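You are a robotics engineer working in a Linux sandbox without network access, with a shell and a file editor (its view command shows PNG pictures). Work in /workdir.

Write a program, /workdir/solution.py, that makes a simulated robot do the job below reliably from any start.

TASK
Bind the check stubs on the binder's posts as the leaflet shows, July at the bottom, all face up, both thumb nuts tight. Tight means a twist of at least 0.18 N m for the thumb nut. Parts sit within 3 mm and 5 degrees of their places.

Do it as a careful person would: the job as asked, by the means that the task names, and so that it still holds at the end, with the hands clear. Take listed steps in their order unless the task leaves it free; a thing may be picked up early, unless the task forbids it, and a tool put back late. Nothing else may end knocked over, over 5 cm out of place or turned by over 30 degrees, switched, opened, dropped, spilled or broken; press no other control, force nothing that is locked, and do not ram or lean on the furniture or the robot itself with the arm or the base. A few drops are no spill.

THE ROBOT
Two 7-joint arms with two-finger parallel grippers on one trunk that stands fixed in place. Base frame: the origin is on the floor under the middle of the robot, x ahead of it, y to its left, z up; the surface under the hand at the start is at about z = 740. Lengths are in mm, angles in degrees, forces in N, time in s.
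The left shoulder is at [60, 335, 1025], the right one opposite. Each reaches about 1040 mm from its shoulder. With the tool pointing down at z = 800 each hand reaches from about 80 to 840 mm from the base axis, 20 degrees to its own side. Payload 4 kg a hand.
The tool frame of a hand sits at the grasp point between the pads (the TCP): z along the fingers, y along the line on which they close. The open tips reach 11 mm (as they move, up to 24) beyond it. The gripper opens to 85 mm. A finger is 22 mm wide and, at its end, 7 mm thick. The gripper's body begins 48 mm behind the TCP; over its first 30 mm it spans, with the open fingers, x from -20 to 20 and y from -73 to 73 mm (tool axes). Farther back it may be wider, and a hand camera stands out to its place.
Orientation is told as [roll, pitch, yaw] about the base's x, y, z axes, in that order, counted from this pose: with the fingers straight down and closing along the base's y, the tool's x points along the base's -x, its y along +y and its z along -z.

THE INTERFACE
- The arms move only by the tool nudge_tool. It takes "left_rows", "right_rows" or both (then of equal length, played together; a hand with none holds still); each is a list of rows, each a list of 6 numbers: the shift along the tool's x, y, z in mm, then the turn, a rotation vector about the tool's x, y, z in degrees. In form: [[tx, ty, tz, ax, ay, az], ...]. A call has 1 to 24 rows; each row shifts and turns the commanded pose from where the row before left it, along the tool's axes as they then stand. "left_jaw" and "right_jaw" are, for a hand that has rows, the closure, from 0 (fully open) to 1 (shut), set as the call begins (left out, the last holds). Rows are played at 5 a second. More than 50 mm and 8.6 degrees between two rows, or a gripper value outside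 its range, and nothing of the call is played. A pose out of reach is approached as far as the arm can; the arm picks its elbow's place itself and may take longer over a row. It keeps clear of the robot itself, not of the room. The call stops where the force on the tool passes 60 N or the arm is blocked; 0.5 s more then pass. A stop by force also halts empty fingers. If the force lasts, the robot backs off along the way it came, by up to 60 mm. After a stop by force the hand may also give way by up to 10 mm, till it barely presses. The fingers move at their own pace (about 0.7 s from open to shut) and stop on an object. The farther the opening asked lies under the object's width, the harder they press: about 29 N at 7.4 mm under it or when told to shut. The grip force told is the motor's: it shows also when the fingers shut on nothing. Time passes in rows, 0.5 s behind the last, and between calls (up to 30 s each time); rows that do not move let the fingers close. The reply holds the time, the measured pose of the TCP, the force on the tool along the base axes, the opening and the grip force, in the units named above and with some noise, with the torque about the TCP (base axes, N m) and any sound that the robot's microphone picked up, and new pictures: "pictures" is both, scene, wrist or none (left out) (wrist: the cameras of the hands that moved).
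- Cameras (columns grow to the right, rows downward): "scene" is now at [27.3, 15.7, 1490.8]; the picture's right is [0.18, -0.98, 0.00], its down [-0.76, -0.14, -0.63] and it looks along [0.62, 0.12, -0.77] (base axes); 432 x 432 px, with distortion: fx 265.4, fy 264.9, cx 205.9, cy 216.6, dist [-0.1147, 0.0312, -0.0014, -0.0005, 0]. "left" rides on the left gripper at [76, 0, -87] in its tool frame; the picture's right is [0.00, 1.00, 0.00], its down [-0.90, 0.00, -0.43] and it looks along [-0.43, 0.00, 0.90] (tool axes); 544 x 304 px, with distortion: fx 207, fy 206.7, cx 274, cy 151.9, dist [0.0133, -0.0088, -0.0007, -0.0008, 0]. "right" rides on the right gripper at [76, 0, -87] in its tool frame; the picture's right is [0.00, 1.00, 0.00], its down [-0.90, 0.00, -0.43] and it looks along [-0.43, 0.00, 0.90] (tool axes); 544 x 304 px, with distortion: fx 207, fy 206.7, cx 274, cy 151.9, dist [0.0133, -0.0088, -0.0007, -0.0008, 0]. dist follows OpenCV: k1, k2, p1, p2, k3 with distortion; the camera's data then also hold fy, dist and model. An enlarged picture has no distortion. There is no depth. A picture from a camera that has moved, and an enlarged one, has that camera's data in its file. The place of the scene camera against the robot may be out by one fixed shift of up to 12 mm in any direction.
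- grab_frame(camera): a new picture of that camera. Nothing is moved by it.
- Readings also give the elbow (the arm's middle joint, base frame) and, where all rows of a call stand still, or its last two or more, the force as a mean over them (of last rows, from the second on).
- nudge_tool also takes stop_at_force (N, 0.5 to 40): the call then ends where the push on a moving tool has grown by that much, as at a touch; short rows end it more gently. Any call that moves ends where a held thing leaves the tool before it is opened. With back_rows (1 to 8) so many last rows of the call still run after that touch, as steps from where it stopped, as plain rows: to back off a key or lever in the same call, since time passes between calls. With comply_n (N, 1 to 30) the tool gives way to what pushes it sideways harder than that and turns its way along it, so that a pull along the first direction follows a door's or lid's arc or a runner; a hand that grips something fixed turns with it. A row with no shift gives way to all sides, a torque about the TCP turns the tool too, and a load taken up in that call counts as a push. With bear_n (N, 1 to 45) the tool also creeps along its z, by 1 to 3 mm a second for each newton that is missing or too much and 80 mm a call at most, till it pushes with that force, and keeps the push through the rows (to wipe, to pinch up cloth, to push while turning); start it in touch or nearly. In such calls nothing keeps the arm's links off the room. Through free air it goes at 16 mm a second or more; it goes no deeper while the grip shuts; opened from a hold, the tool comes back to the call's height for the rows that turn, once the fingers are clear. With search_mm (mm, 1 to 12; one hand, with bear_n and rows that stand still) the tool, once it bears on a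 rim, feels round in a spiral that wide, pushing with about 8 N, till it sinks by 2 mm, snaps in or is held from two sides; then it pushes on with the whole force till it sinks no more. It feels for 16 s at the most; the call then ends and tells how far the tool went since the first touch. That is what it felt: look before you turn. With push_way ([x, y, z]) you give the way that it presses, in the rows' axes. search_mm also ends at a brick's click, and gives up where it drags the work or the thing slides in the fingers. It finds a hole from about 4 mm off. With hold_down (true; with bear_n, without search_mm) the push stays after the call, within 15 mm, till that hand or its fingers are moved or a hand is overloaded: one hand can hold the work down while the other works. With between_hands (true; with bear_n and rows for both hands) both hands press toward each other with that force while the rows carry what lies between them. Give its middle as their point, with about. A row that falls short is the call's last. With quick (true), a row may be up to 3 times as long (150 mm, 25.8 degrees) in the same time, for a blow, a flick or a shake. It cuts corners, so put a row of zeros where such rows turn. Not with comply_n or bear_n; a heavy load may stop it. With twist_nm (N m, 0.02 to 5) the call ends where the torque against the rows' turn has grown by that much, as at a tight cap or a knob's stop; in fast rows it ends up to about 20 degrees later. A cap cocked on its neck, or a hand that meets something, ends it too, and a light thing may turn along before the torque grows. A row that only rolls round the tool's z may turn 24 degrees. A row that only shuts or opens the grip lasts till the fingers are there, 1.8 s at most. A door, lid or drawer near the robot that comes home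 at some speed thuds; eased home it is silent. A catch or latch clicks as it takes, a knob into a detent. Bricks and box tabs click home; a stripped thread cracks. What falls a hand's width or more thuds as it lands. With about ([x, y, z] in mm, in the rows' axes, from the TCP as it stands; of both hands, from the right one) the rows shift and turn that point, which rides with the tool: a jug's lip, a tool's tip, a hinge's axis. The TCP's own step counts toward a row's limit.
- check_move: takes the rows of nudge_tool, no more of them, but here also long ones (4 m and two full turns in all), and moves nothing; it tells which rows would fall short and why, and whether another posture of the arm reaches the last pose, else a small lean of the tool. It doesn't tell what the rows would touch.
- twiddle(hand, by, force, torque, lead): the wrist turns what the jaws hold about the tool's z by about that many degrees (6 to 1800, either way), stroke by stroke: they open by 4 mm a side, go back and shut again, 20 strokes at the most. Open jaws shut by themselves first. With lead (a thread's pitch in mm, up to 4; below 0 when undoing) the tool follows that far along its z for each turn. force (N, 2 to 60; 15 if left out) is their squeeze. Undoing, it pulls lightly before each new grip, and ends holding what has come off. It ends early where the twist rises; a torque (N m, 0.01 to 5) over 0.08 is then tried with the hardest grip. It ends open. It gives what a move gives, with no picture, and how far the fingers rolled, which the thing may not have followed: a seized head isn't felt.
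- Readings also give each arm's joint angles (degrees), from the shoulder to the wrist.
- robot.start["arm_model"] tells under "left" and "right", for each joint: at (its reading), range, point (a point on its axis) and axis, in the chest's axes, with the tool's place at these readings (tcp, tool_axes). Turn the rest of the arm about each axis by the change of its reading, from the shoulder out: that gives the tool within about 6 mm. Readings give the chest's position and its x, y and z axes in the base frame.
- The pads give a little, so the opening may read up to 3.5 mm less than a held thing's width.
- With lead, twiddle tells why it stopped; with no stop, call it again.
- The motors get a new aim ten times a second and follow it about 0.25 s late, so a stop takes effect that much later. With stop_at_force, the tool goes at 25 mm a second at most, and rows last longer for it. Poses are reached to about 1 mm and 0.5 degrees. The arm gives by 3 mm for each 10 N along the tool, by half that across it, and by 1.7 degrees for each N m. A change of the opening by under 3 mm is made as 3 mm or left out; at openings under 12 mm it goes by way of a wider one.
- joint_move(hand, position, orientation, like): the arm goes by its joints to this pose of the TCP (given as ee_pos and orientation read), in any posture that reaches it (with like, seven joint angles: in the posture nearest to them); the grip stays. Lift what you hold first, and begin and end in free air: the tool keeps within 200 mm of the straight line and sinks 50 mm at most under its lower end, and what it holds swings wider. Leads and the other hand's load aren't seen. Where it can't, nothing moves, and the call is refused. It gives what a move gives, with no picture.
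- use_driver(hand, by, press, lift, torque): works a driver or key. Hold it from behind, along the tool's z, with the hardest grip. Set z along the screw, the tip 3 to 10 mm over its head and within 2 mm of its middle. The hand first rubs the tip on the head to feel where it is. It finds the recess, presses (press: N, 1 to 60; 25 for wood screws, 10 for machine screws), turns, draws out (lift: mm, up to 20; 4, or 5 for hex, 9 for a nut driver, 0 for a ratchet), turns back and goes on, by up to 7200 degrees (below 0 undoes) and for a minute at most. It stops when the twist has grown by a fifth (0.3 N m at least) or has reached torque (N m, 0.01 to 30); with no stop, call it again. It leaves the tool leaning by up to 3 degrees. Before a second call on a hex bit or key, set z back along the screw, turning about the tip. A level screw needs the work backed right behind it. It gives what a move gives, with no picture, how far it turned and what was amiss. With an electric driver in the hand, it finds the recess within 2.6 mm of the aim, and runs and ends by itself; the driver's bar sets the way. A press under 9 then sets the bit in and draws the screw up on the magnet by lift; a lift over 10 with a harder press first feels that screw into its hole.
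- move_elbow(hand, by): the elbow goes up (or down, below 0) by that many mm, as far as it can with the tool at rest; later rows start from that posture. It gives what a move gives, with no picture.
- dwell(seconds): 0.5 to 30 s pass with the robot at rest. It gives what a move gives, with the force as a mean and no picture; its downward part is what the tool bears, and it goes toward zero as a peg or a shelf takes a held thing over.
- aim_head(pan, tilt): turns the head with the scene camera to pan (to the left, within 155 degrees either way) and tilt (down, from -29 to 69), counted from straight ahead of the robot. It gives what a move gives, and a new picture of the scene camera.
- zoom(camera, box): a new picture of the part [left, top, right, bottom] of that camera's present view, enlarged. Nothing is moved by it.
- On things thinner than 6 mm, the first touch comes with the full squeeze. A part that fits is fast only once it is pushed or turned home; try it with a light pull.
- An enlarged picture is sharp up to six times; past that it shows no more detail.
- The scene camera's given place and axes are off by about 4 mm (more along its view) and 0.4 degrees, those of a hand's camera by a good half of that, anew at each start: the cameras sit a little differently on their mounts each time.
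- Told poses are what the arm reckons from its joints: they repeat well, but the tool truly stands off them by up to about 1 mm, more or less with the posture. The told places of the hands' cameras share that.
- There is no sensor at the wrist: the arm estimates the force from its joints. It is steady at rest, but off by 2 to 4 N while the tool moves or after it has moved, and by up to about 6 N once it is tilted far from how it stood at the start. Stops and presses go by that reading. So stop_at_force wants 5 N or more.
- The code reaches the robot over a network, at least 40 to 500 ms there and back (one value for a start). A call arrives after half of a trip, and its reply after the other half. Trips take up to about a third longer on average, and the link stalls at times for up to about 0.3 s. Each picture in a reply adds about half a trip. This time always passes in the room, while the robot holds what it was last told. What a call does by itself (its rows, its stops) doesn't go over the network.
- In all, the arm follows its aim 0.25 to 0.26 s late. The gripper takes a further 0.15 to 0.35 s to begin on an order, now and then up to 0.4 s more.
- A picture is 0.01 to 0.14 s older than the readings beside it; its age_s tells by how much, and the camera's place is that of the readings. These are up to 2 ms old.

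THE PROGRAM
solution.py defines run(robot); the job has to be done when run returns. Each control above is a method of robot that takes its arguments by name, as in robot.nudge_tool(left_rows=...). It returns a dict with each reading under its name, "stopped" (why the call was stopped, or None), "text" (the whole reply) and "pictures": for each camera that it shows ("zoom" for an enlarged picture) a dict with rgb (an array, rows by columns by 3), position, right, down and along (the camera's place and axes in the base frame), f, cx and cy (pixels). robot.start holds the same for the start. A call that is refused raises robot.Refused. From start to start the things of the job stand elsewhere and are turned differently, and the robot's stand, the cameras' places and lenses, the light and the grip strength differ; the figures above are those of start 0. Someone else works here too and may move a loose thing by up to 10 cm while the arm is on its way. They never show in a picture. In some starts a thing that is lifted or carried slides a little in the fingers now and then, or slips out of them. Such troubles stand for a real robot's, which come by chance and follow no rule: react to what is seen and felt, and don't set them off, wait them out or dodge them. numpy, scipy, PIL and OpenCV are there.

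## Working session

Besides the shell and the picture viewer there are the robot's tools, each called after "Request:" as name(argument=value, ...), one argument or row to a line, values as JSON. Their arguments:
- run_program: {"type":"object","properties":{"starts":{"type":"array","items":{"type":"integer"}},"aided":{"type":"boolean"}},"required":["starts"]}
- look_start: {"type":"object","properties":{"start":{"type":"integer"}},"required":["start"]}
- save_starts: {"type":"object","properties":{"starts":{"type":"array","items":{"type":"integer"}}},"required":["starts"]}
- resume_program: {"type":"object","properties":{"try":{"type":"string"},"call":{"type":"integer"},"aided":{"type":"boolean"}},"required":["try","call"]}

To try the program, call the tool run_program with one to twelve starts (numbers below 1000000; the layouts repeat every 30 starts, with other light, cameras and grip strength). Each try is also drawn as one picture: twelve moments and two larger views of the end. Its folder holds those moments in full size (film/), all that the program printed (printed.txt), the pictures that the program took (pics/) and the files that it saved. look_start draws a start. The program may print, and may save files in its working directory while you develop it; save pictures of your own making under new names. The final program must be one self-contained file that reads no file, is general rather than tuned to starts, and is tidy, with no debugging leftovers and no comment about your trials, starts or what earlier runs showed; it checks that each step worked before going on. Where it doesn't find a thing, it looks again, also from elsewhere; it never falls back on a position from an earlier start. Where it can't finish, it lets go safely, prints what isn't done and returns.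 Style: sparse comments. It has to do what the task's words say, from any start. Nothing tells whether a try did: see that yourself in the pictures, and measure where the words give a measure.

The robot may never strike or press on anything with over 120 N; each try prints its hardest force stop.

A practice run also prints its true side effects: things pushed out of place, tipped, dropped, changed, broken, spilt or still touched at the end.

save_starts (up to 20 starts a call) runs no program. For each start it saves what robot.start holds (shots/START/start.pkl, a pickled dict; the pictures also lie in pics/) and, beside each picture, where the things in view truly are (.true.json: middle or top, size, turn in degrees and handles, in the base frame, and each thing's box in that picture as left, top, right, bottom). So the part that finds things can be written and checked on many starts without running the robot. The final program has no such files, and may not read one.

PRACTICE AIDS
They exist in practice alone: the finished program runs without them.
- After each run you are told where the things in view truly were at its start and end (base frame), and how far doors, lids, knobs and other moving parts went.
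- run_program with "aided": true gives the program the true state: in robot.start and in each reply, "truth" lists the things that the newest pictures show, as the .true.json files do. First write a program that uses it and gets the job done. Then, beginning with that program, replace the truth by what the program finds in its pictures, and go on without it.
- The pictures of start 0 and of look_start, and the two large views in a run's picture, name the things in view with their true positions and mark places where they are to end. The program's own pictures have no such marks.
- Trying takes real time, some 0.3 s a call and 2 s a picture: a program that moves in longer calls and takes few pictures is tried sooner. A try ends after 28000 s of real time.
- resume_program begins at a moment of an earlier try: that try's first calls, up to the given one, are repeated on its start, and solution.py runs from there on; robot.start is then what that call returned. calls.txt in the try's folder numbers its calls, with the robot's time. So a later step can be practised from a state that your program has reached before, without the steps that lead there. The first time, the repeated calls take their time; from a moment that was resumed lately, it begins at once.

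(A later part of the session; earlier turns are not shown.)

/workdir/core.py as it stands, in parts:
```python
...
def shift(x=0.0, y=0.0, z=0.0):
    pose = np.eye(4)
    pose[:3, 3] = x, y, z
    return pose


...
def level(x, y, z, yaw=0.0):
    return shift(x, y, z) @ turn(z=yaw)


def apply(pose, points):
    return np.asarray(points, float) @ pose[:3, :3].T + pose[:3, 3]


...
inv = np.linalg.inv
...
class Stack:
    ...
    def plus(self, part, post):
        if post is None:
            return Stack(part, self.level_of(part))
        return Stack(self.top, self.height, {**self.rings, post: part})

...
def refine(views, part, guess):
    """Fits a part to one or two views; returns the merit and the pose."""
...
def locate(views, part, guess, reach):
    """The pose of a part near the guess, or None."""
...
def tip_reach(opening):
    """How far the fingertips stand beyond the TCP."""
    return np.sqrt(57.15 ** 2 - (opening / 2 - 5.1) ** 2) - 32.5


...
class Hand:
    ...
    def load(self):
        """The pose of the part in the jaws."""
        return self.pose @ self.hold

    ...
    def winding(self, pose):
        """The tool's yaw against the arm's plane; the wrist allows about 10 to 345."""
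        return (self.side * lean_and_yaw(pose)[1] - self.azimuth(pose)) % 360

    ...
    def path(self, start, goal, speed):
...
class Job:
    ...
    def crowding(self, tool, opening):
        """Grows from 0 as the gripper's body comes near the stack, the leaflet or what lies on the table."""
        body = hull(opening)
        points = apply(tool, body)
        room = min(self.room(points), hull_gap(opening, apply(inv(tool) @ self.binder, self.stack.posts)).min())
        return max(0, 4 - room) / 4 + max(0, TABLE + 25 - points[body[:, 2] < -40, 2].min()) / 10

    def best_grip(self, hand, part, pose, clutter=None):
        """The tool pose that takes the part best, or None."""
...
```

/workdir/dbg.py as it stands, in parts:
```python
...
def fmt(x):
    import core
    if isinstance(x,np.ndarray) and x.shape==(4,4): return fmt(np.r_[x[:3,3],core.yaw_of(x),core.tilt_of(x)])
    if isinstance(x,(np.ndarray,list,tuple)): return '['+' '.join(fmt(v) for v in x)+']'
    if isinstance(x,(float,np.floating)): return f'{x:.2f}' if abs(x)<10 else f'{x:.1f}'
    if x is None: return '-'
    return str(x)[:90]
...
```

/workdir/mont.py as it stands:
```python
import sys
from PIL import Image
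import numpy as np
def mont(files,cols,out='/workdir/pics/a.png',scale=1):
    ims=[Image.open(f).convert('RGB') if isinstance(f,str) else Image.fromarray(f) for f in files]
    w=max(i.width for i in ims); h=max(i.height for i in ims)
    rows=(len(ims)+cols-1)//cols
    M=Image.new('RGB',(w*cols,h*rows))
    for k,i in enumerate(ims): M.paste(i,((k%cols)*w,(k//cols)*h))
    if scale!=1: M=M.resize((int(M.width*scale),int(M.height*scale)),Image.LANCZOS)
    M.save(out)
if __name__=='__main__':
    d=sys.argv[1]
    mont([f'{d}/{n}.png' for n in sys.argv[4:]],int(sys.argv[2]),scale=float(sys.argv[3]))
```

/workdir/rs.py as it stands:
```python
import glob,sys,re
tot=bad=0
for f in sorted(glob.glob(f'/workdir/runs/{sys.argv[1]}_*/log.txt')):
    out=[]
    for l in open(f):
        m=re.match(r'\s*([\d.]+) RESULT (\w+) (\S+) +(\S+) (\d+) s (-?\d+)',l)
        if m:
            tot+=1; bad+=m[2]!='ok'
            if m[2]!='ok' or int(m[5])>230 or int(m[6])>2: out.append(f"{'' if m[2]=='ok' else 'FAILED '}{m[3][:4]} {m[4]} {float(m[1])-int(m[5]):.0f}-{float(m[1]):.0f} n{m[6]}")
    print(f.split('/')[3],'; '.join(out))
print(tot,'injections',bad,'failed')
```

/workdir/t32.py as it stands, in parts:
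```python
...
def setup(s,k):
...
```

Request:
resume_program(
  try="044_start30",
  call=619,
  aided=true,
)

```text
start 30: the program ran to its end; ended at 1363 s after 107 calls; force stops 0; side effects: stub nov was dropped, not set down; stub sep was dropped, not set down; stub dec was dropped, not set down; stub jul was dropped, not set down; stub oct was dropped, not set down; picture: runs/050_start30/film.png
truly, at the start (base frame, mm): binder back middle [516.0, 87.0, 790.0], turned -113.0 degrees; july stub bundle middle [473.0, -256.0, 757.0], turned -84.0 degrees; august stub bundle middle [368.0, 445.0, 757.0], turned -91.0 degrees; september stub bundle middle [371.0, -108.0, 757.0], turned -88.0 degrees; third quarter divider middle [457.0, 283.0, 753.0], turned -88.0 degrees; october stub bundle middle [460.0, 443.0, 757.0], turned -90.0 degrees; november stub bundle middle [381.0, -262.0, 757.0], turned -87.0 degrees; december stub bundle middle [365.0, 291.0, 757.0], turned -94.0 degrees; fourth quarter divider middle [464.0, -108.0, 753.0], turned -84.0 degrees; binder cover middle [552.0, 441.0, 754.0], turned -91.0 degrees; post washer middle [555.0, 354.0, 747.0], turned 99.0 degrees; post washer middle [591.0, 381.0, 747.0], turned -2.0 degrees; thumb nut middle [556.0, -116.0, 751.0], turned 94.0 degrees; thumb nut middle [559.0, -238.0, 751.0], turned -163.0 degrees; right stub tray middle [468.0, -182.0, 746.0], turned -86.0 degrees; binder leaflet middle [771.0, 79.0, 873.0], turned -85.0 degrees
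truly, at the end (base frame, mm): binder back middle [516.0, 87.0, 790.0], turned -113.0 degrees; july stub bundle middle [516.0, 87.0, 753.0], turned -113.0 degrees; august stub bundle middle [516.0, 87.0, 764.0], turned -112.0 degrees; september stub bundle middle [516.0, 87.0, 775.0], turned -114.0 degrees; third quarter divider middle [514.0, 82.0, 782.0], turned -113.0 degrees; october stub bundle middle [515.0, 86.0, 788.0], turned -113.0 degrees; november stub bundle middle [516.0, 87.0, 799.0], turned -113.0 degrees; december stub bundle middle [516.0, 86.0, 810.0], turned -113.0 degrees; fourth quarter divider middle [514.0, 81.0, 817.0], turned -114.0 degrees; binder cover middle [552.0, 441.0, 754.0], turned -91.0 degrees; thumb nut middle [556.0, -117.0, 751.0], turned 94.0 degrees; thumb nut middle [559.0, -239.0, 751.0], turned -163.0 degrees; left stub tray middle [458.0, 363.0, 746.0], turned -91.0 degrees; right stub tray middle [468.0, -182.0, 746.0], turned -86.0 degrees
Trying again: there was no room to take the fourth quarter divider
MOUNTED fourth quarter divider
```

```bash
cd /workdir && python3 sh.py 050_start30 0 9999 | cut -c1-400; cp solution_v5.py solution.py
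```

```text
S02 S22 n24[571 42 748 -112 5] RUB25[-28 -70] short3.0STOP T[553 -3 751 -110 9]
1270 n31[554 4 751 -110 8] down0.8 shut54.5 set n33[454 -104 754 93 1] down-0.9 shut54.0 low "MOUNTED divider"
```

```bash
cd /workdir; rm -rf src_v6; cp -r src src_v6; cat > stub_inject.py <<'EOF'
import sys; sys.path.insert(0,'/workdir')
import core, inject
def plan(rng,part):
    return [str(k) for k in rng.choice(['late','way','near','sight','beside'],1,p=[.3,.2,.2,.2,.1])]
def run(robot):
    inject.arm(robot,plan,tighten=False)
    core.run(robot)
EOF
cp stub_inject.py solution.py
```

```text
(no output)
```

Request:
run_program(
  starts=[301,302,305,307,308,311,313,316,317,318],
  aided=true,
)

```text
start 301: the program ran to its end; ended at 1745 s after 1072 calls; force stops 0; side effects: stub dec was dropped, not set down; stub aug was dropped, not set down; stub sep was dropped, not set down; stub jul was dropped, not set down; stub oct was dropped, not set down; picture: runs/051_start301/film.png
truly, at the start (base frame, mm): binder back middle [428.0, 13.0, 790.0], turned 71.0 degrees; july stub bundle middle [403.0, -325.0, 757.0], turned -87.0 degrees; august stub bundle middle [328.0, 350.0, 757.0], turned -90.0 degrees; september stub bundle middle [308.0, -172.0, 757.0], turned -91.0 degrees; third quarter divider middle [420.0, 190.0, 753.0], turned -87.0 degrees; october stub bundle middle [420.0, 350.0, 757.0], turned -89.0 degrees; november stub bundle middle [311.0, -326.0, 757.0], turned -90.0 degrees; december stub bundle middle [328.0, 196.0, 757.0], turned -93.0 degrees; fourth quarter divider middle [401.0, -177.0, 753.0], turned -87.0 degrees; binder cover middle [512.0, 350.0, 754.0], turned -90.0 degrees; post washer middle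 [653.0, 301.0, 743.0], turned -130.0 degrees; post washer middle [509.0, 204.0, 747.0], turned -105.0 degrees; thumb nut middle [627.0, -250.0, 747.0], turned -7.0 degrees; thumb nut middle [471.0, -265.0, 751.0], turned -76.0 degrees; right stub tray middle [402.0, -251.0, 746.0], turned -89.0 degrees; left stub tray middle [420.0, 270.0, 746.0], turned -90.0 degrees
truly, at the end (base frame, mm): binder back middle [428.0, 13.0, 790.0], turned 71.0 degrees; july stub bundle middle [427.0, 12.0, 753.0], turned 71.0 degrees; august stub bundle middle [427.0, 13.0, 764.0], turned 71.0 degrees; september stub bundle middle [428.0, 13.0, 775.0], turned 70.0 degrees; third quarter divider middle [430.0, 18.0, 782.0], turned 70.0 degrees; october stub bundle middle [428.0, 12.0, 788.0], turned 71.0 degrees; november stub bundle middle [427.0, 13.0, 799.0], turned 71.0 degrees; december stub bundle middle [428.0, 13.0, 810.0], turned 71.0 degrees; fourth quarter divider middle [430.0, 19.0, 817.0], turned 70.0 degrees; binder cover middle [428.0, 13.0, 820.0], turned 70.0 degrees; post washer middle [400.0, -20.0, 825.0], turned -159.0 degrees; post washer middle [426.0, 56.0, 825.0], turned -123.0 degrees; thumb nut middle [399.0, -20.0, 840.0], turned 23.0 degrees; thumb nut middle [426.0, 56.0, 840.0], turned -16.0 degrees; left stub tray middle [420.0, 270.0, 746.0], turned -90.0 degrees; right stub tray middle [402.0, -251.0, 746.0], turned -89.0 degrees

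start 302: the program ran to its end; ended at 1946 s after 1181 calls; force stops 0; side effects: stub dec was dropped, not set down; stub nov was dropped, not set down; stub oct was dropped, not set down; picture: runs/051_start302/film.png
truly, at the start (base frame, mm): binder back middle [518.0, 96.0, 790.0], turned -145.0 degrees; july stub bundle middle [493.0, -248.0, 757.0], turned -89.0 degrees; august stub bundle middle [378.0, 447.0, 757.0], turned -92.0 degrees; september stub bundle middle [403.0, -92.0, 757.0], turned -93.0 degrees; third quarter divider middle [464.0, 283.0, 753.0], turned -89.0 degrees; october stub bundle middle [470.0, 443.0, 757.0], turned -91.0 degrees; november stub bundle middle [401.0, -246.0, 757.0], turned -92.0 degrees; december stub bundle middle [372.0, 293.0, 757.0], turned -95.0 degrees; fourth quarter divider middle [495.0, -100.0, 753.0], turned -89.0 degrees; binder cover middle [562.0, 439.0, 754.0], turned -92.0 degrees; post washer middle [564.0, 366.0, 747.0], turned -88.0 degrees; post washer middle [598.0, 326.0, 747.0], turned -63.0 degrees; thumb nut middle [570.0, -111.0, 751.0], turned 71.0 degrees; thumb nut middle [560.0, -274.0, 751.0], turned -88.0 degrees; right stub tray middle [494.0, -174.0, 746.0], turned -91.0 degrees; left stub tray middle [467.0, 363.0, 746.0], turned -92.0 degrees
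truly, at the end (base frame, mm): binder back middle [518.0, 99.0, 790.0], turned -143.0 degrees; july stub bundle middle [518.0, 99.0, 753.0], turned -143.0 degrees; august stub bundle middle [518.0, 98.0, 764.0], turned -143.0 degrees; september stub bundle middle [517.0, 99.0, 775.0], turned -143.0 degrees; third quarter divider middle [513.0, 95.0, 782.0], turned -143.0 degrees; october stub bundle middle [518.0, 99.0, 788.0], turned -143.0 degrees; november stub bundle middle [518.0, 99.0, 799.0], turned -143.0 degrees; december stub bundle middle [517.0, 98.0, 810.0], turned -143.0 degrees; fourth quarter divider middle [513.0, 95.0, 817.0], turned -143.0 degrees; binder cover middle [519.0, 99.0, 820.0], turned -143.0 degrees; post washer middle [560.0, 110.0, 825.0], turned -110.0 degrees; post washer middle [495.0, 62.0, 825.0], turned -121.0 degrees; thumb nut middle [559.0, 110.0, 840.0], turned 89.0 degrees; thumb nut middle [495.0, 62.0, 840.0], turned 73.0 degrees; left stub tray middle [467.0, 363.0, 746.0], turned -92.0 degrees; right stub tray middle [494.0, -174.0, 746.0], turned -91.0 degrees

start 305: the program ran to its end; ended at 2223 s after 1257 calls; force stops 0; side effects: stub aug was dropped, not set down; stub oct was dropped, not set down; stub jul was dropped, not set down; stub sep was dropped, not set down; picture: runs/051_start305/film.png
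truly, at the start (base frame, mm): binder back middle [523.0, 31.0, 790.0], turned -21.0 degrees; july stub bundle middle [464.0, -334.0, 757.0], turned -89.0 degrees; august stub bundle middle [378.0, 350.0, 757.0], turned -90.0 degrees; september stub bundle middle [376.0, -178.0, 757.0], turned -93.0 degrees; third quarter divider middle [470.0, 190.0, 753.0], turned -87.0 degrees; october stub bundle middle [470.0, 350.0, 757.0], turned -89.0 degrees; november stub bundle middle [372.0, -332.0, 757.0], turned -92.0 degrees; december stub bundle middle [378.0, 196.0, 757.0], turned -93.0 degrees; fourth quarter divider middle [468.0, -186.0, 753.0], turned -89.0 degrees; binder cover middle [562.0, 350.0, 754.0], turned -90.0 degrees; post washer middle [546.0, 196.0, 747.0], turned 90.0 degrees; post washer middle [654.0, 249.0, 743.0], turned 40.0 degrees; thumb nut middle [579.0, -175.0, 751.0], turned -57.0 degrees; thumb nut middle [578.0, -359.0, 751.0], turned -125.0 degrees; right stub tray middle [466.0, -260.0, 746.0], turned -91.0 degrees; left stub tray middle [470.0, 270.0, 746.0], turned -90.0 degrees
truly, at the end (base frame, mm): binder back middle [523.0, 31.0, 790.0], turned -21.0 degrees; july stub bundle middle [522.0, 31.0, 753.0], turned -22.0 degrees; august stub bundle middle [522.0, 31.0, 764.0], turned -22.0 degrees; september stub bundle middle [523.0, 31.0, 775.0], turned -21.0 degrees; third quarter divider middle [528.0, 28.0, 782.0], turned -21.0 degrees; october stub bundle middle [522.0, 31.0, 788.0], turned -21.0 degrees; november stub bundle middle [522.0, 30.0, 799.0], turned -21.0 degrees; december stub bundle middle [522.0, 30.0, 810.0], turned -21.0 degrees; fourth quarter divider middle [528.0, 28.0, 817.0], turned -21.0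 degrees; binder cover middle [523.0, 30.0, 820.0], turned -21.0 degrees; post washer middle [565.0, 31.0, 825.0], turned -93.0 degrees; post washer middle [491.0, 60.0, 825.0], turned 19.0 degrees; thumb nut middle [491.0, 60.0, 840.0], turned -27.0 degrees; thumb nut middle [566.0, 31.0, 840.0], turned -71.0 degrees; left stub tray middle [479.0, 269.0, 746.0], turned -95.0 degrees; right stub tray middle [466.0, -260.0, 746.0], turned -91.0 degrees

start 307: the program ran to its end; ended at 1383 s after 708 calls; force stops 0; side effects: none; picture: runs/051_start307/film.png
truly, at the start (base frame, mm): binder back middle [533.0, 62.0, 790.0], turned -160.0 degrees; july stub bundle middle [512.0, -273.0, 757.0], turned -89.0 degrees; august stub bundle middle [416.0, 395.0, 757.0], turned -92.0 degrees; september stub bundle middle [422.0, -118.0, 757.0], turned -93.0 degrees; third quarter divider middle [503.0, 232.0, 753.0], turned -89.0 degrees; october stub bundle middle [508.0, 392.0, 757.0], turned -91.0 degrees; november stub bundle middle [420.0, -272.0, 757.0], turned -92.0 degrees; december stub bundle middle [411.0, 242.0, 757.0], turned -95.0 degrees; fourth quarter divider middle [514.0, -125.0, 753.0], turned -89.0 degrees; binder cover middle [600.0, 389.0, 754.0], turned -92.0 degrees; post washer middle [663.0, 226.0, 743.0], turned 109.0 degrees; post washer middle [741.0, 356.0, 743.0], turned 39.0 degrees; thumb nut middle [753.0, -275.0, 747.0], turned 123.0 degrees; thumb nut middle [608.0, -306.0, 751.0], turned 177.0 degrees; left stub tray middle [505.0, 312.0, 746.0], turned -92.0 degrees; right stub tray middle [513.0, -199.0, 746.0], turned -91.0 degrees
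truly, at the end (base frame, mm): binder back middle [533.0, 62.0, 790.0], turned -160.0 degrees; september stub bundle middle [533.0, 62.0, 775.0], turned -161.0 degrees; third quarter divider middle [607.0, 143.0, 767.0], turned -174.0 degrees; october stub bundle middle [508.0, 392.0, 757.0], turned -91.0 degrees; november stub bundle middle [420.0, -272.0, 757.0], turned -92.0 degrees; december stub bundle middle [411.0, 242.0, 757.0], turned -94.0 degrees; fourth quarter divider middle [514.0, -125.0, 753.0], turned -89.0 degrees; binder cover middle [600.0, 390.0, 754.0], turned -92.0 degrees; thumb nut middle [753.0, -275.0, 747.0], turned 123.0 degrees; thumb nut middle [608.0, -306.0, 751.0], turned 177.0 degrees; left stub tray middle [506.0, 312.0, 746.0], turned -92.0 degrees; right stub tray middle [513.0, -199.0, 746.0], turned -91.0 degrees
GAVE UP third quarter divider the third quarter divider is not to be seen

start 308: the program ran to its end; ended at 1621 s after 1059 calls; force stops 0; side effects: stub nov was dropped, not set down; stub sep was dropped, not set down; stub aug was dropped, not set down; stub jul was dropped, not set down; stub dec was dropped, not set down; picture: runs/051_start308/film.png
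truly, at the start (base frame, mm): binder back middle [522.0, -64.0, 790.0], turned -81.0 degrees; july stub bundle middle [498.0, -409.0, 757.0], turned -90.0 degrees; august stub bundle middle [418.0, 286.0, 757.0], turned -92.0 degrees; september stub bundle middle [411.0, -252.0, 757.0], turned -94.0 degrees; third quarter divider middle [504.0, 122.0, 753.0], turned -89.0 degrees; october stub bundle middle [510.0, 282.0, 757.0], turned -91.0 degrees; november stub bundle middle [406.0, -406.0, 757.0], turned -93.0 degrees; december stub bundle middle [412.0, 132.0, 757.0], turned -95.0 degrees; fourth quarter divider middle [503.0, -261.0, 753.0], turned -90.0 degrees; binder cover middle [602.0, 279.0, 754.0], turned -92.0 degrees; post washer middle [741.0, 210.0, 743.0], turned 85.0 degrees; post washer middle [699.0, 228.0, 743.0], turned -65.0 degrees; thumb nut middle [601.0, -214.0, 751.0], turned -36.0 degrees; thumb nut middle [555.0, -416.0, 751.0], turned 88.0 degrees; right stub tray middle [500.0, -335.0, 746.0], turned -92.0 degrees; left stub tray middle [507.0, 202.0, 746.0], turned -92.0 degrees
truly, at the end (base frame, mm): binder back middle [523.0, -64.0, 790.0], turned -81.0 degrees; july stub bundle middle [523.0, -63.0, 753.0], turned -81.0 degrees; august stub bundle middle [523.0, -64.0, 764.0], turned -81.0 degrees; september stub bundle middle [523.0, -64.0, 775.0], turned -81.0 degrees; third quarter divider middle [524.0, -70.0, 782.0], turned -81.0 degrees; october stub bundle middle [523.0, -64.0, 788.0], turned -81.0 degrees; november stub bundle middle [523.0, -64.0, 799.0], turned -81.0 degrees; december stub bundle middle [523.0, -65.0, 810.0], turned -80.0 degrees; fourth quarter divider middle [524.0, -71.0, 817.0], turned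 -80.0 degrees; binder cover middle [523.0, -64.0, 820.0], turned -80.0 degrees; post washer middle [532.0, -23.0, 825.0], turned 54.0 degrees; post washer middle [545.0, -101.0, 825.0], turned 179.0 degrees; thumb nut middle [532.0, -22.0, 840.0], turned -31.0 degrees; thumb nut middle [545.0, -101.0, 840.0], turned 128.0 degrees; right stub tray middle [500.0, -335.0, 746.0], turned -92.0 degrees; left stub tray middle [507.0, 202.0, 746.0], turned -92.0 degrees

start 311: the program ran to its end; ended at 2046 s after 1076 calls; force stops 0; side effects: stub sep was dropped, not set down; stub jul was dropped, not set down; stub aug was dropped, not set down; stub dec was dropped, not set down; stub oct was dropped, not set down; picture: runs/051_start311/film.png
truly, at the start (base frame, mm): binder back middle [549.0, 59.0, 790.0], turned -96.0 degrees; july stub bundle middle [566.0, -326.0, 757.0], turned -93.0 degrees; august stub bundle middle [470.0, 387.0, 757.0], turned -89.0 degrees; september stub bundle middle [489.0, -164.0, 757.0], turned -97.0 degrees; third quarter divider middle [564.0, 228.0, 753.0], turned -86.0 degrees; october stub bundle middle [562.0, 388.0, 757.0], turned -88.0 degrees; november stub bundle middle [475.0, -318.0, 757.0], turned -96.0 degrees; december stub bundle middle [472.0, 233.0, 757.0], turned -92.0 degrees; fourth quarter divider middle [581.0, -179.0, 753.0], turned -93.0 degrees; binder cover middle [654.0, 389.0, 754.0], turned -89.0 degrees; post washer middle [691.0, 243.0, 747.0], turned 95.0 degrees; post washer middle [780.0, 324.0, 743.0], turned -145.0 degrees; thumb nut middle [714.0, -166.0, 751.0], turned -50.0 degrees; thumb nut middle [643.0, -244.0, 751.0], turned -124.0 degrees; left stub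 tray middle [563.0, 308.0, 746.0], turned -89.0 degrees; right stub tray middle [574.0, -253.0, 746.0], turned -95.0 degrees
truly, at the end (base frame, mm): binder back middle [549.0, 59.0, 790.0], turned -95.0 degrees; july stub bundle middle [549.0, 60.0, 753.0], turned -95.0 degrees; august stub bundle middle [549.0, 60.0, 764.0], turned -95.0 degrees; september stub bundle middle [549.0, 59.0, 775.0], turned -96.0 degrees; third quarter divider middle [549.0, 54.0, 782.0], turned -95.0 degrees; october stub bundle middle [549.0, 60.0, 788.0], turned -95.0 degrees; november stub bundle middle [549.0, 59.0, 799.0], turned -96.0 degrees; december stub bundle middle [549.0, 59.0, 810.0], turned -96.0 degrees; fourth quarter divider middle [548.0, 54.0, 817.0], turned -95.0 degrees; binder cover middle [549.0, 59.0, 820.0], turned -95.0 degrees; post washer middle [561.0, 18.0, 825.0], turned 55.0 degrees; post washer middle [569.0, 97.0, 825.0], turned -171.0 degrees; thumb nut middle [569.0, 98.0, 840.0], turned -15.0 degrees; thumb nut middle [561.0, 18.0, 840.0], turned -95.0 degrees; left stub tray middle [563.0, 308.0, 746.0], turned -89.0 degrees; right stub tray middle [575.0, -261.0, 746.0], turned -94.0 degrees

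start 313: the program ran to its end; ended at 2119 s after 1205 calls; force stops 0; side effects: stub nov was dropped, not set down; stub dec was dropped, not set down; stub sep was dropped, not set down; picture: runs/051_start313/film.png
truly, at the start (base frame, mm): binder back middle [449.0, -85.0, 790.0], turned -78.0 degrees; july stub bundle middle [471.0, -450.0, 757.0], turned -86.0 degrees; august stub bundle middle [378.0, 250.0, 757.0], turned -90.0 degrees; september stub bundle middle [374.0, -300.0, 757.0], turned -90.0 degrees; third quarter divider middle [470.0, 90.0, 753.0], turned -87.0 degrees; october stub bundle middle [470.0, 250.0, 757.0], turned -89.0 degrees; november stub bundle middle [379.0, -454.0, 757.0], turned -89.0 degrees; december stub bundle middle [378.0, 96.0, 757.0], turned -93.0 degrees; fourth quarter divider middle [466.0, -303.0, 753.0], turned -86.0 degrees; binder cover middle [562.0, 250.0, 754.0], turned -90.0 degrees; post washer middle [605.0, 204.0, 747.0], turned 59.0 degrees; post washer middle [631.0, 115.0, 743.0], turned 55.0 degrees; thumb nut middle [592.0, -345.0, 751.0], turned -140.0 degrees; thumb nut middle [541.0, -485.0, 751.0], turned -75.0 degrees; left stub tray middle [470.0, 170.0, 746.0], turned -90.0 degrees; right stub tray middle [468.0, -377.0, 746.0], turned -88.0 degrees
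truly, at the end (base frame, mm): binder back middle [435.0, -85.0, 790.0], turned -67.0 degrees; july stub bundle middle [436.0, -85.0, 753.0], turned -67.0 degrees; august stub bundle middle [435.0, -84.0, 764.0], turned -67.0 degrees; september stub bundle middle [435.0, -85.0, 775.0], turned -66.0 degrees; third quarter divider middle [437.0, -91.0, 782.0], turned -66.0 degrees; october stub bundle middle [435.0, -85.0, 788.0], turned -66.0 degrees; november stub bundle middle [435.0, -86.0, 799.0], turned -66.0 degrees; december stub bundle middle [436.0, -85.0, 810.0], turned -67.0 degrees; binder cover middle [436.0, -85.0, 820.0], turned -67.0 degrees; post washer middle [465.0, -116.0, 825.0], turned -34.0 degrees; post washer middle [434.0, -42.0, 825.0], turned 47.0 degrees; thumb nut middle [434.0, -42.0, 840.0], turned -91.0 degrees; thumb nut middle [465.0, -115.0, 840.0], turned -28.0 degrees; right stub tray middle [468.0, -377.0, 746.0], turned -88.0 degrees; left stub tray middle [470.0, 170.0, 746.0], turned -90.0 degrees

start 316: the program ran to its end; ended at 1723 s after 932 calls; force stops 0; side effects: stub aug was dropped, not set down; stub nov was dropped, not set down; stub oct was dropped, not set down; stub dec was dropped, not set down; picture: runs/051_start316/film.png
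truly, at the start (base frame, mm): binder back middle [570.0, -114.0, 790.0], turned 103.0 degrees; july stub bundle middle [520.0, -444.0, 757.0], turned -88.0 degrees; august stub bundle middle [428.0, 250.0, 757.0], turned -90.0 degrees; september stub bundle middle [428.0, -290.0, 757.0], turned -92.0 degrees; third quarter divider middle [520.0, 90.0, 753.0], turned -87.0 degrees; october stub bundle middle [520.0, 250.0, 757.0], turned -89.0 degrees; november stub bundle middle [428.0, -444.0, 757.0], turned -91.0 degrees; december stub bundle middle [428.0, 96.0, 757.0], turned -93.0 degrees; fourth quarter divider middle [520.0, -296.0, 753.0], turned -88.0 degrees; binder cover middle [612.0, 250.0, 754.0], turned -90.0 degrees; post washer middle [703.0, 200.0, 743.0], turned 49.0 degrees; post washer middle [687.0, 102.0, 743.0], turned 122.0 degrees; thumb nut middle [640.0, -388.0, 751.0], turned -73.0 degrees; thumb nut middle [635.0, -445.0, 751.0], turned 64.0 degrees; right stub tray middle [520.0, -370.0, 746.0], turned -90.0 degrees; left stub tray middle [520.0, 170.0, 746.0], turned -90.0 degrees
truly, at the end (base frame, mm): binder back middle [570.0, -114.0, 790.0], turned 103.0 degrees; july stub bundle middle [570.0, -115.0, 753.0], turned 103.0 degrees; august stub bundle middle [569.0, -115.0, 764.0], turned 103.0 degrees; september stub bundle middle [570.0, -115.0, 775.0], turned 103.0 degrees; third quarter divider middle [568.0, -108.0, 782.0], turned 103.0 degrees; october stub bundle middle [569.0, -114.0, 788.0], turned 103.0 degrees; november stub bundle middle [570.0, -114.0, 799.0], turned 102.0 degrees; december stub bundle middle [569.0, -114.0, 810.0], turned 103.0 degrees; fourth quarter divider middle [589.0, -118.0, 817.0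], turned 107.0 degrees; binder cover middle [612.0, 250.0, 754.0], turned -90.0 degrees; post washer middle [703.0, 200.0, 743.0], turned 49.0 degrees; post washer middle [687.0, 102.0, 743.0], turned 122.0 degrees; thumb nut middle [640.0, -388.0, 751.0], turned -73.0 degrees; thumb nut middle [635.0, -445.0, 751.0], turned 64.0 degrees; right stub tray middle [520.0, -370.0, 746.0], turned -90.0 degrees
GAVE UP fourth quarter divider the fourth quarter divider is not to be seen

start 317: the program ran to its end; ended at 2437 s after 1421 calls; force stops 0; side effects: none; picture: runs/051_start317/film.png
truly, at the start (base frame, mm): binder back middle [502.0, 54.0, 790.0], turned 46.0 degrees; july stub bundle middle [500.0, -296.0, 757.0], turned -93.0 degrees; august stub bundle middle [428.0, 400.0, 757.0], turned -90.0 degrees; september stub bundle middle [422.0, -134.0, 757.0], turned -97.0 degrees; third quarter divider middle [520.0, 240.0, 753.0], turned -87.0 degrees; october stub bundle middle [520.0, 400.0, 757.0], turned -89.0 degrees; november stub bundle middle [408.0, -287.0, 757.0], turned -96.0 degrees; december stub bundle middle [428.0, 246.0, 757.0], turned -93.0 degrees; fourth quarter divider middle [513.0, -148.0, 753.0], turned -93.0 degrees; binder cover middle [612.0, 400.0, 754.0], turned -90.0 degrees; post washer middle [636.0, 237.0, 747.0], turned 31.0 degrees; post washer middle [691.0, 265.0, 743.0], turned 55.0 degrees; thumb nut middle [644.0, -140.0, 751.0], turned 44.0 degrees; thumb nut middle [580.0, -206.0, 751.0], turned 21.0 degrees; right stub tray middle [506.0, -222.0, 746.0], turned -95.0 degrees; left stub tray middle [520.0, 320.0, 746.0], turned -90.0 degrees
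truly, at the end (base frame, mm): binder back middle [502.0, 53.0, 790.0], turned 47.0 degrees; july stub bundle middle [502.0, 53.0, 753.0], turned 47.0 degrees; august stub bundle middle [502.0, 53.0, 764.0], turned 47.0 degrees; september stub bundle middle [502.0, 53.0, 775.0], turned 47.0 degrees; third quarter divider middle [506.0, 58.0, 782.0], turned 47.0 degrees; october stub bundle middle [503.0, 53.0, 788.0], turned 47.0 degrees; november stub bundle middle [503.0, 53.0, 799.0], turned 47.0 degrees; december stub bundle middle [503.0, 53.0, 810.0], turned 46.0 degrees; fourth quarter divider middle [507.0, 57.0, 817.0], turned 47.0 degrees; binder cover middle [502.0, 53.0, 820.0], turned 47.0 degrees; post washer middle [439.0, 52.0, 743.0], turned 6.0 degrees; post washer middle [463.0, 35.0, 825.0], turned 20.0 degrees; thumb nut middle [644.0, -140.0, 751.0], turned 44.0 degrees; thumb nut middle [580.0, -206.0, 751.0], turned 21.0 degrees; left stub tray middle [520.0, 320.0, 746.0], turned -90.0 degrees; right stub tray middle [506.0, -222.0, 746.0], turned -95.0 degrees
GAVE UP washer the washer is not to be seen

start 318: the program ran to its end; ended at 1743 s after 1029 calls; force stops 0; side effects: stub dec was dropped, not set down; stub jul was dropped, not set down; stub aug was dropped, not set down; stub sep was dropped, not set down; stub nov was dropped, not set down; stub oct was dropped, not set down; picture: runs/051_start318/film.png
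truly, at the start (base frame, mm): binder back middle [665.0, -1.0, 790.0], turned -74.0 degrees; july stub bundle middle [607.0, -358.0, 757.0], turned -93.0 degrees; august stub bundle middle [528.0, 350.0, 757.0], turned -90.0 degrees; september stub bundle middle [527.0, -197.0, 757.0], turned -97.0 degrees; third quarter divider middle [620.0, 190.0, 753.0], turned -87.0 degrees; october stub bundle middle [620.0, 350.0, 757.0], turned -89.0 degrees; november stub bundle middle [515.0, -350.0, 757.0], turned -96.0 degrees; december stub bundle middle [528.0, 196.0, 757.0], turned -93.0 degrees; fourth quarter divider middle [619.0, -210.0, 753.0], turned -93.0 degrees; binder cover middle [712.0, 350.0, 754.0], turned -90.0 degrees; post washer middle [829.0, 258.0, 743.0], turned -89.0 degrees; post washer middle [723.0, 182.0, 747.0], turned 158.0 degrees; thumb nut middle [707.0, -196.0, 751.0], turned 72.0 degrees; thumb nut middle [669.0, -328.0, 751.0], turned -169.0 degrees; left stub tray middle [620.0, 270.0, 746.0], turned -90.0 degrees; right stub tray middle [612.0, -284.0, 746.0], turned -95.0 degrees
truly, at the end (base frame, mm): binder back middle [665.0, -1.0, 790.0], turned -75.0 degrees; july stub bundle middle [665.0, 0.0, 753.0], turned -75.0 degrees; august stub bundle middle [664.0, 0.0, 764.0], turned -75.0 degrees; september stub bundle middle [664.0, -1.0, 775.0], turned -75.0 degrees; third quarter divider middle [667.0, -7.0, 782.0], turned -75.0 degrees; october stub bundle middle [665.0, -1.0, 788.0], turned -75.0 degrees; november stub bundle middle [665.0, -1.0, 799.0], turned -75.0 degrees; december stub bundle middle [664.0, 0.0, 810.0], turned -75.0 degrees; fourth quarter divider middle [666.0, -6.0, 817.0], turned -75.0 degrees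; binder cover middle [664.0, 0.0, 820.0], turned -75.0 degrees; post washer middle [691.0, -35.0, 825.0], turned 120.0 degrees; thumb nut middle [670.0, 42.0, 840.0], turned 85.0 degrees; thumb nut middle [691.0, -35.0, 840.0], turned -151.0 degrees; right stub tray middle [613.0, -284.0, 746.0], turned -95.0 degrees; left stub tray middle [619.0, 271.0, 746.0], turned -90.0 degrees
```

```bash
cd /workdir && cp solution_v5.py solution.py; python3 rs.py 051
```

```text
051_start301 four beside 1044-1257 n4
051_start302 cove near 1189-1452 n3
051_start305 thir near 667-913 n3; four sight 1350-1637 n2
051_start307 FAILED thir way 482-1378 n12
051_start308 
051_start311 cove sight 1374-1618 n2
051_start313 Sept sight 306-712 n8
051_start316 Sept near 355-552 n4; FAILED four late 1303-1718 n2
051_start317 Octo late 726-906 n4; four sight 1291-1626 n2; cove way 1642-1881 n1; FAILED wash none 1959-2431 n5
051_start318 
104 injections 3 failed
```

```bash
cd /workdir; python3 sh.py 051_start307 470 1400 | cut -c1-300; echo; python3 sh.py 051_start316 1290 1800 | cut -c1-300; echo; python3 sh.py 051_start317 1880 2500 | cut -c1-300
```

```text
n79[504 240 752 -90 1] down-1.4 shut53.9 INJECT third quarter divider way T[541 115 762 -165 52]
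490 f84- f85- S86 n88[547 118 761 -165 51] RUB89[-14 -4] short-2.4 T[532 114 761 -165 50]
580 n94[537 118 761 -165 50] RUB95[14 4] short-2.1 T[536 113 761 -164 50]
611 n100[541 117 761 -164 50] RUB101[-14 -4] short-3.1 T[527 113 760 -165 47]
641 n106[531 116 760 -165 45] RUB107[24 7] short-1.5 T[544 114 762 -165 52]
675 n112[550 118 761 -165 52] RUB113[14 4] short-2.1 T[549 114 762 -164 53]
710 n118[554 118 762 -165 53] RUB119[14 4] short-2.1 T[558 116 763 -165 55]
745 n124[563 119 762 -165 54] RUB125[39 10] short-2.4 T[591 122 763 -170 58]
785 n130[597 125 762 -170 57] RUB131[15 3] short-1.4 T[600 124 763 -171 57]
823 n136[606 128 763 -172 57] RUB137[15 2] short-1.1 T[610 126 763 -173 55]
860 n142[615 129 762 -173 53] RUB143[-3 25] short-3.3 T[607 143 767 -174 94]
899 f147- f148- f149- f150- f151- S152 f153- f154- f155- S156 f157- S158 f159- S160 f161- S162 S163 f165- "divider is not to be seen" T[607 143 767 -174 94]
1168 S169 f170- f171- f172- S173 f174- S175 S177 f178- S179 S180 f182- "divider is not to be seen" T[607 143 767 -174 94]
1371 RESULT FAILED third  way 896 s 12 troubles "Stopped: divider is not to be seen" "Not done: putting on divider" "Not done: putting on October stubs" "Not done: putting on November stubs" "Not done: putting on December stubs" "Not done: putting on divider" "Not done: putting on cover" "Not done: 

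n190[519 -290 754 -86 0] down-1.3 shut54.0 INJECT fourth quarter divider late T[589 -118 817 107 0]
1315 S196 n198[] f200- S201 f202- S203 f204- S205 f206- S207 f208- S209 f210- "divider is not to be seen" T[589 -118 817 107 0]
1518 S214 n216[] f218- S219 f220- S221 f222- S223 f224- S225 f226- S227 f228- "divider is not to be seen" T[589 -118 817 107 0]
1712 RESULT FAILED fourth late 415 s 2 troubles "Stopped: divider is not to be seen" "Not done: putting on divider" "Not done: putting on cover" "Not done: putting on washer" "Not done: putting on washer" "Not done: putting on thumb nut" "Not done: putting on thumb nut" "Not done: tightening a thumb

RESULT ok cover way 239 s 1 troubles S253 n255[635 237 749 -0 3] down1.9 shut20.8 INJECT washer sight T[436 57 743 8 0]
1918 n260[690 265 746 0 3] down1.0 shut20.8 low RESULT ok washer sight 48 s 0 troubles S266 n268[435 58 745 -0 5] down1.7 shut0.0 T[439 53 743 5 0]
1988 n272[438 53 750 -0 2] down-2.9 shut0.0 T[441 51 743 7 0]
2017 n276[440 52 748 -0 4] RUB277[-13 8] short-1.2 T[439 52 745 7 13]
2048 n281[] S282 n284[] f285- f286- f287- n289[] f290- f291- S292 f293- f294- f295- S296 f297- f298- f299- S300 f301- f302- f303- S304 f305- f306- f307- f308- S309 f310- f311- f312- "washer is not to be seen" T[439 52 743 6 0]
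2246 S315 n317[] f318- f319- f320- n322[] f323- f324- S325 f326- f327- f328- S329 f330- f331- f332- S333 f334- f335- S336 f337- f338- f339- S340 f341- f342- f343- "washer is not to be seen" T[439 52 743 6 0]
2421 RESULT FAILED washer none 472 s 5 troubles "Stopped: washer is not to be seen" "Not done: putting on washer" "Not done: putting on thumb nut" "Not done: putting on thumb nut" "Not done: tightening a thumb nut" "Not done: tightening a thumb nut"
```

```bash
cd /workdir && python3 - <<'EOF'
import glob
from mont import mont
L=[('051_start307',(88,89,143,147)),('051_start316',(197,198)),('051_start317',(267,268,277,280,281,284))]
fs=[glob.glob(f'runs/{d}/v{n:03d}_*.jpg')[0] for d,ns in L for n in ns]
mont(fs,3,scale=0.9)
EOF
for r in "051_start316 v197 v198" "051_start317 v280 v281"; do set -- $r; a=$(grep -n " $2" runs/$1/log.txt | head -1| cut -d: -f1); b=$(grep -n " $3" runs/$1/log.txt | head -1 | cut -d: -f1); sed -n "$((a-2)),${b}p" runs/$1/log.txt | grep -v looks | cut -c1-150; done
```

```text
   0.0 locate 1.36 [573.6 -116.6 839.0 105.7 8.82] 0.99 
1353.7 colour [254.8 254.7 254.7] 0.11 0.11 
1353.7 far fourth quarter divider [573.6 -116.6 839.0 105.7 8.82] v197
1353.7 colour [254.8 254.7 254.7] 0.11 0.11 
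   0.0 locate 0.99 [570.0 -113.6 818.2 103.4 4.42] 1.00 
   0.0 locate 0.99 [570.0 -113.6 818.2 103.4 4.42] 1.00 
   0.0 locate 0.99 [570.0 -113.6 818.2 103.4 4.42] 1.00 
1358.0 near - v198
   0.0 locate 1.84 [438.9 52.5 750.4 -0.12 4.24] 1.00 
2059.7 far washer [438.9 52.5 750.4 -0.12 4.24] v280
   0.0 locate 1.31 [438.2 53.3 753.6 -0.12 3.36] 1.00 
   0.0 ends [0.89 0.25] 
   0.0 ends [0.53 0.34] 
   0.0 ends [0.26 0.90] 
   0.0 ends [0.36 0.42] 
   0.0 ends [0.66 0.70] 
   0.0 ends [0.66 0.72] 
   0.0 ends [0.22 0.30] 
   0.0 ends [0.85 0.62] 
   0.0 ends [0.40 0.23] 
   0.0 ends [0.18 0.84] 
   0.0 locate 1.31 [438.2 53.3 753.6 -0.12 3.36] 1.00 
2067.7 near - v281
```

View /workdir/pics/a.png

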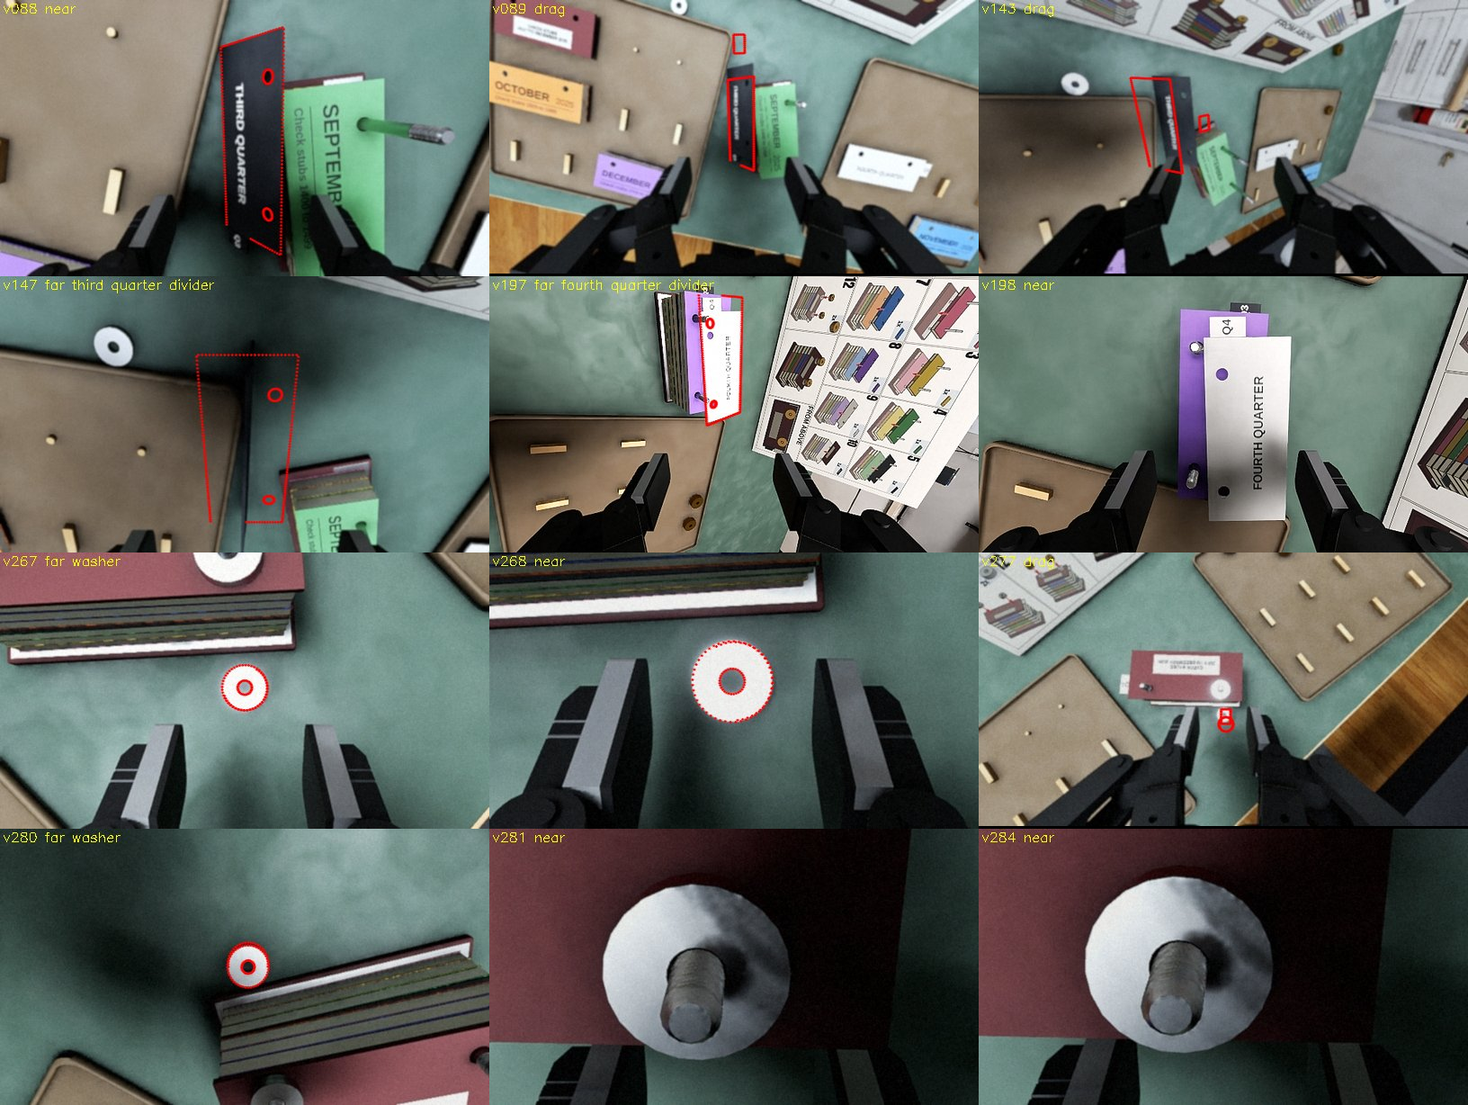

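```bash
cd /workdir && cat > t53.py <<'EOF'
from t32 import *
import core
j=setup(316,7); part=j.sheets[7]
far,ps=load('051_start316',197); near,_=load('051_start316',198)
true=level(589,-118,818,107)@shift(-6)
print('true',dbg.fmt(true))
for vs in ([far],[near],[far,near]):
    m,p=refine(vs,part,true); print(len(vs),'%.2f'%m,dbg.fmt(p))
for r in (10,20,30):
    t=time.time(); p=locate([far,near],part,ps[0],r); print(r,dbg.fmt(p),'%.1f'%(time.time()-t))
j=setup(317,9); 
for s in j.sheets: 
    if s not in j.done: j.done.append(s)
j.stack=j.stack.plus(j.washers[0],-40); w=j.washers[1]
print(dbg.fmt(j.binder),j.stack.height)
for xy in ((436,57),(439,52)):
  pose=level(*xy,746)
  print('in binder',apply(inv(j.binder),pose[:3,3]).round())
  for h in j.hands:
    tool=j.best_grip(h,w,pose); g=inv(tool@shift(z=tip_reach(w.width)))@pose
    print(h.name,dbg.fmt(tool),'wind %.0f'%h.winding(tool),'crowd %.2f'%j.crowding(tool,w.gape),'centre in tip frame',apply(g,(0,0,-3)).round(1))
EOF
python3 t53.py; sed -n '/def crowding/,/def best_grip/p' src/50_job.py
```

```text
true [590.8 -123.7 818.0 107.0 0.00]
1 1.82 [590.5 -124.0 816.8 106.4 0.56]
1 1.86 [590.9 -124.1 817.3 106.5 0.11]
2 1.84 [590.9 -124.1 816.7 106.5 0.27]
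10 - 6.5
20 [590.9 -124.1 816.7 106.5 0.27] 0.5
30 [590.9 -124.1 816.7 106.5 0.27] 0.5
[490.5 65.1 840.0 46.0 0.00] 821.5
in binder [-44.  34. -94.]
left [428.2 65.2 765.4 133.5 33.0] wind 170 crowd 0.00 centre in tip frame [-2.8 -0.   0.6]
right [433.7 59.2 764.4 -43.8 6.00] wind 90 crowd 0.00 centre in tip frame [-0.9 -0.  -2.8]
in binder [-45.  28. -94.]
left [428.7 61.2 765.4 138.3 33.0] wind 175 crowd 0.35 centre in tip frame [-0.7  0.   1.9]
right [427.4 63.3 764.8 135.6 40.0] wind 272 crowd 0.00 centre in tip frame [-1.6  0.   2.7]
    def crowding(self, tool, opening):
        """Grows from 0 as the gripper's body comes near the stack, the leaflet or what lies on the table."""
        body = hull(opening)
        points = apply(tool, body)
        room = min(self.room(points), hull_gap(opening, apply(inv(tool) @ self.binder, self.stack.posts)).min())
        return max(0, 4 - room) / 4 + max(0, TABLE + 25 - points[body[:, 2] < -40, 2].min()) / 10

    def best_grip(self, hand, part, pose, clutter=None):
```

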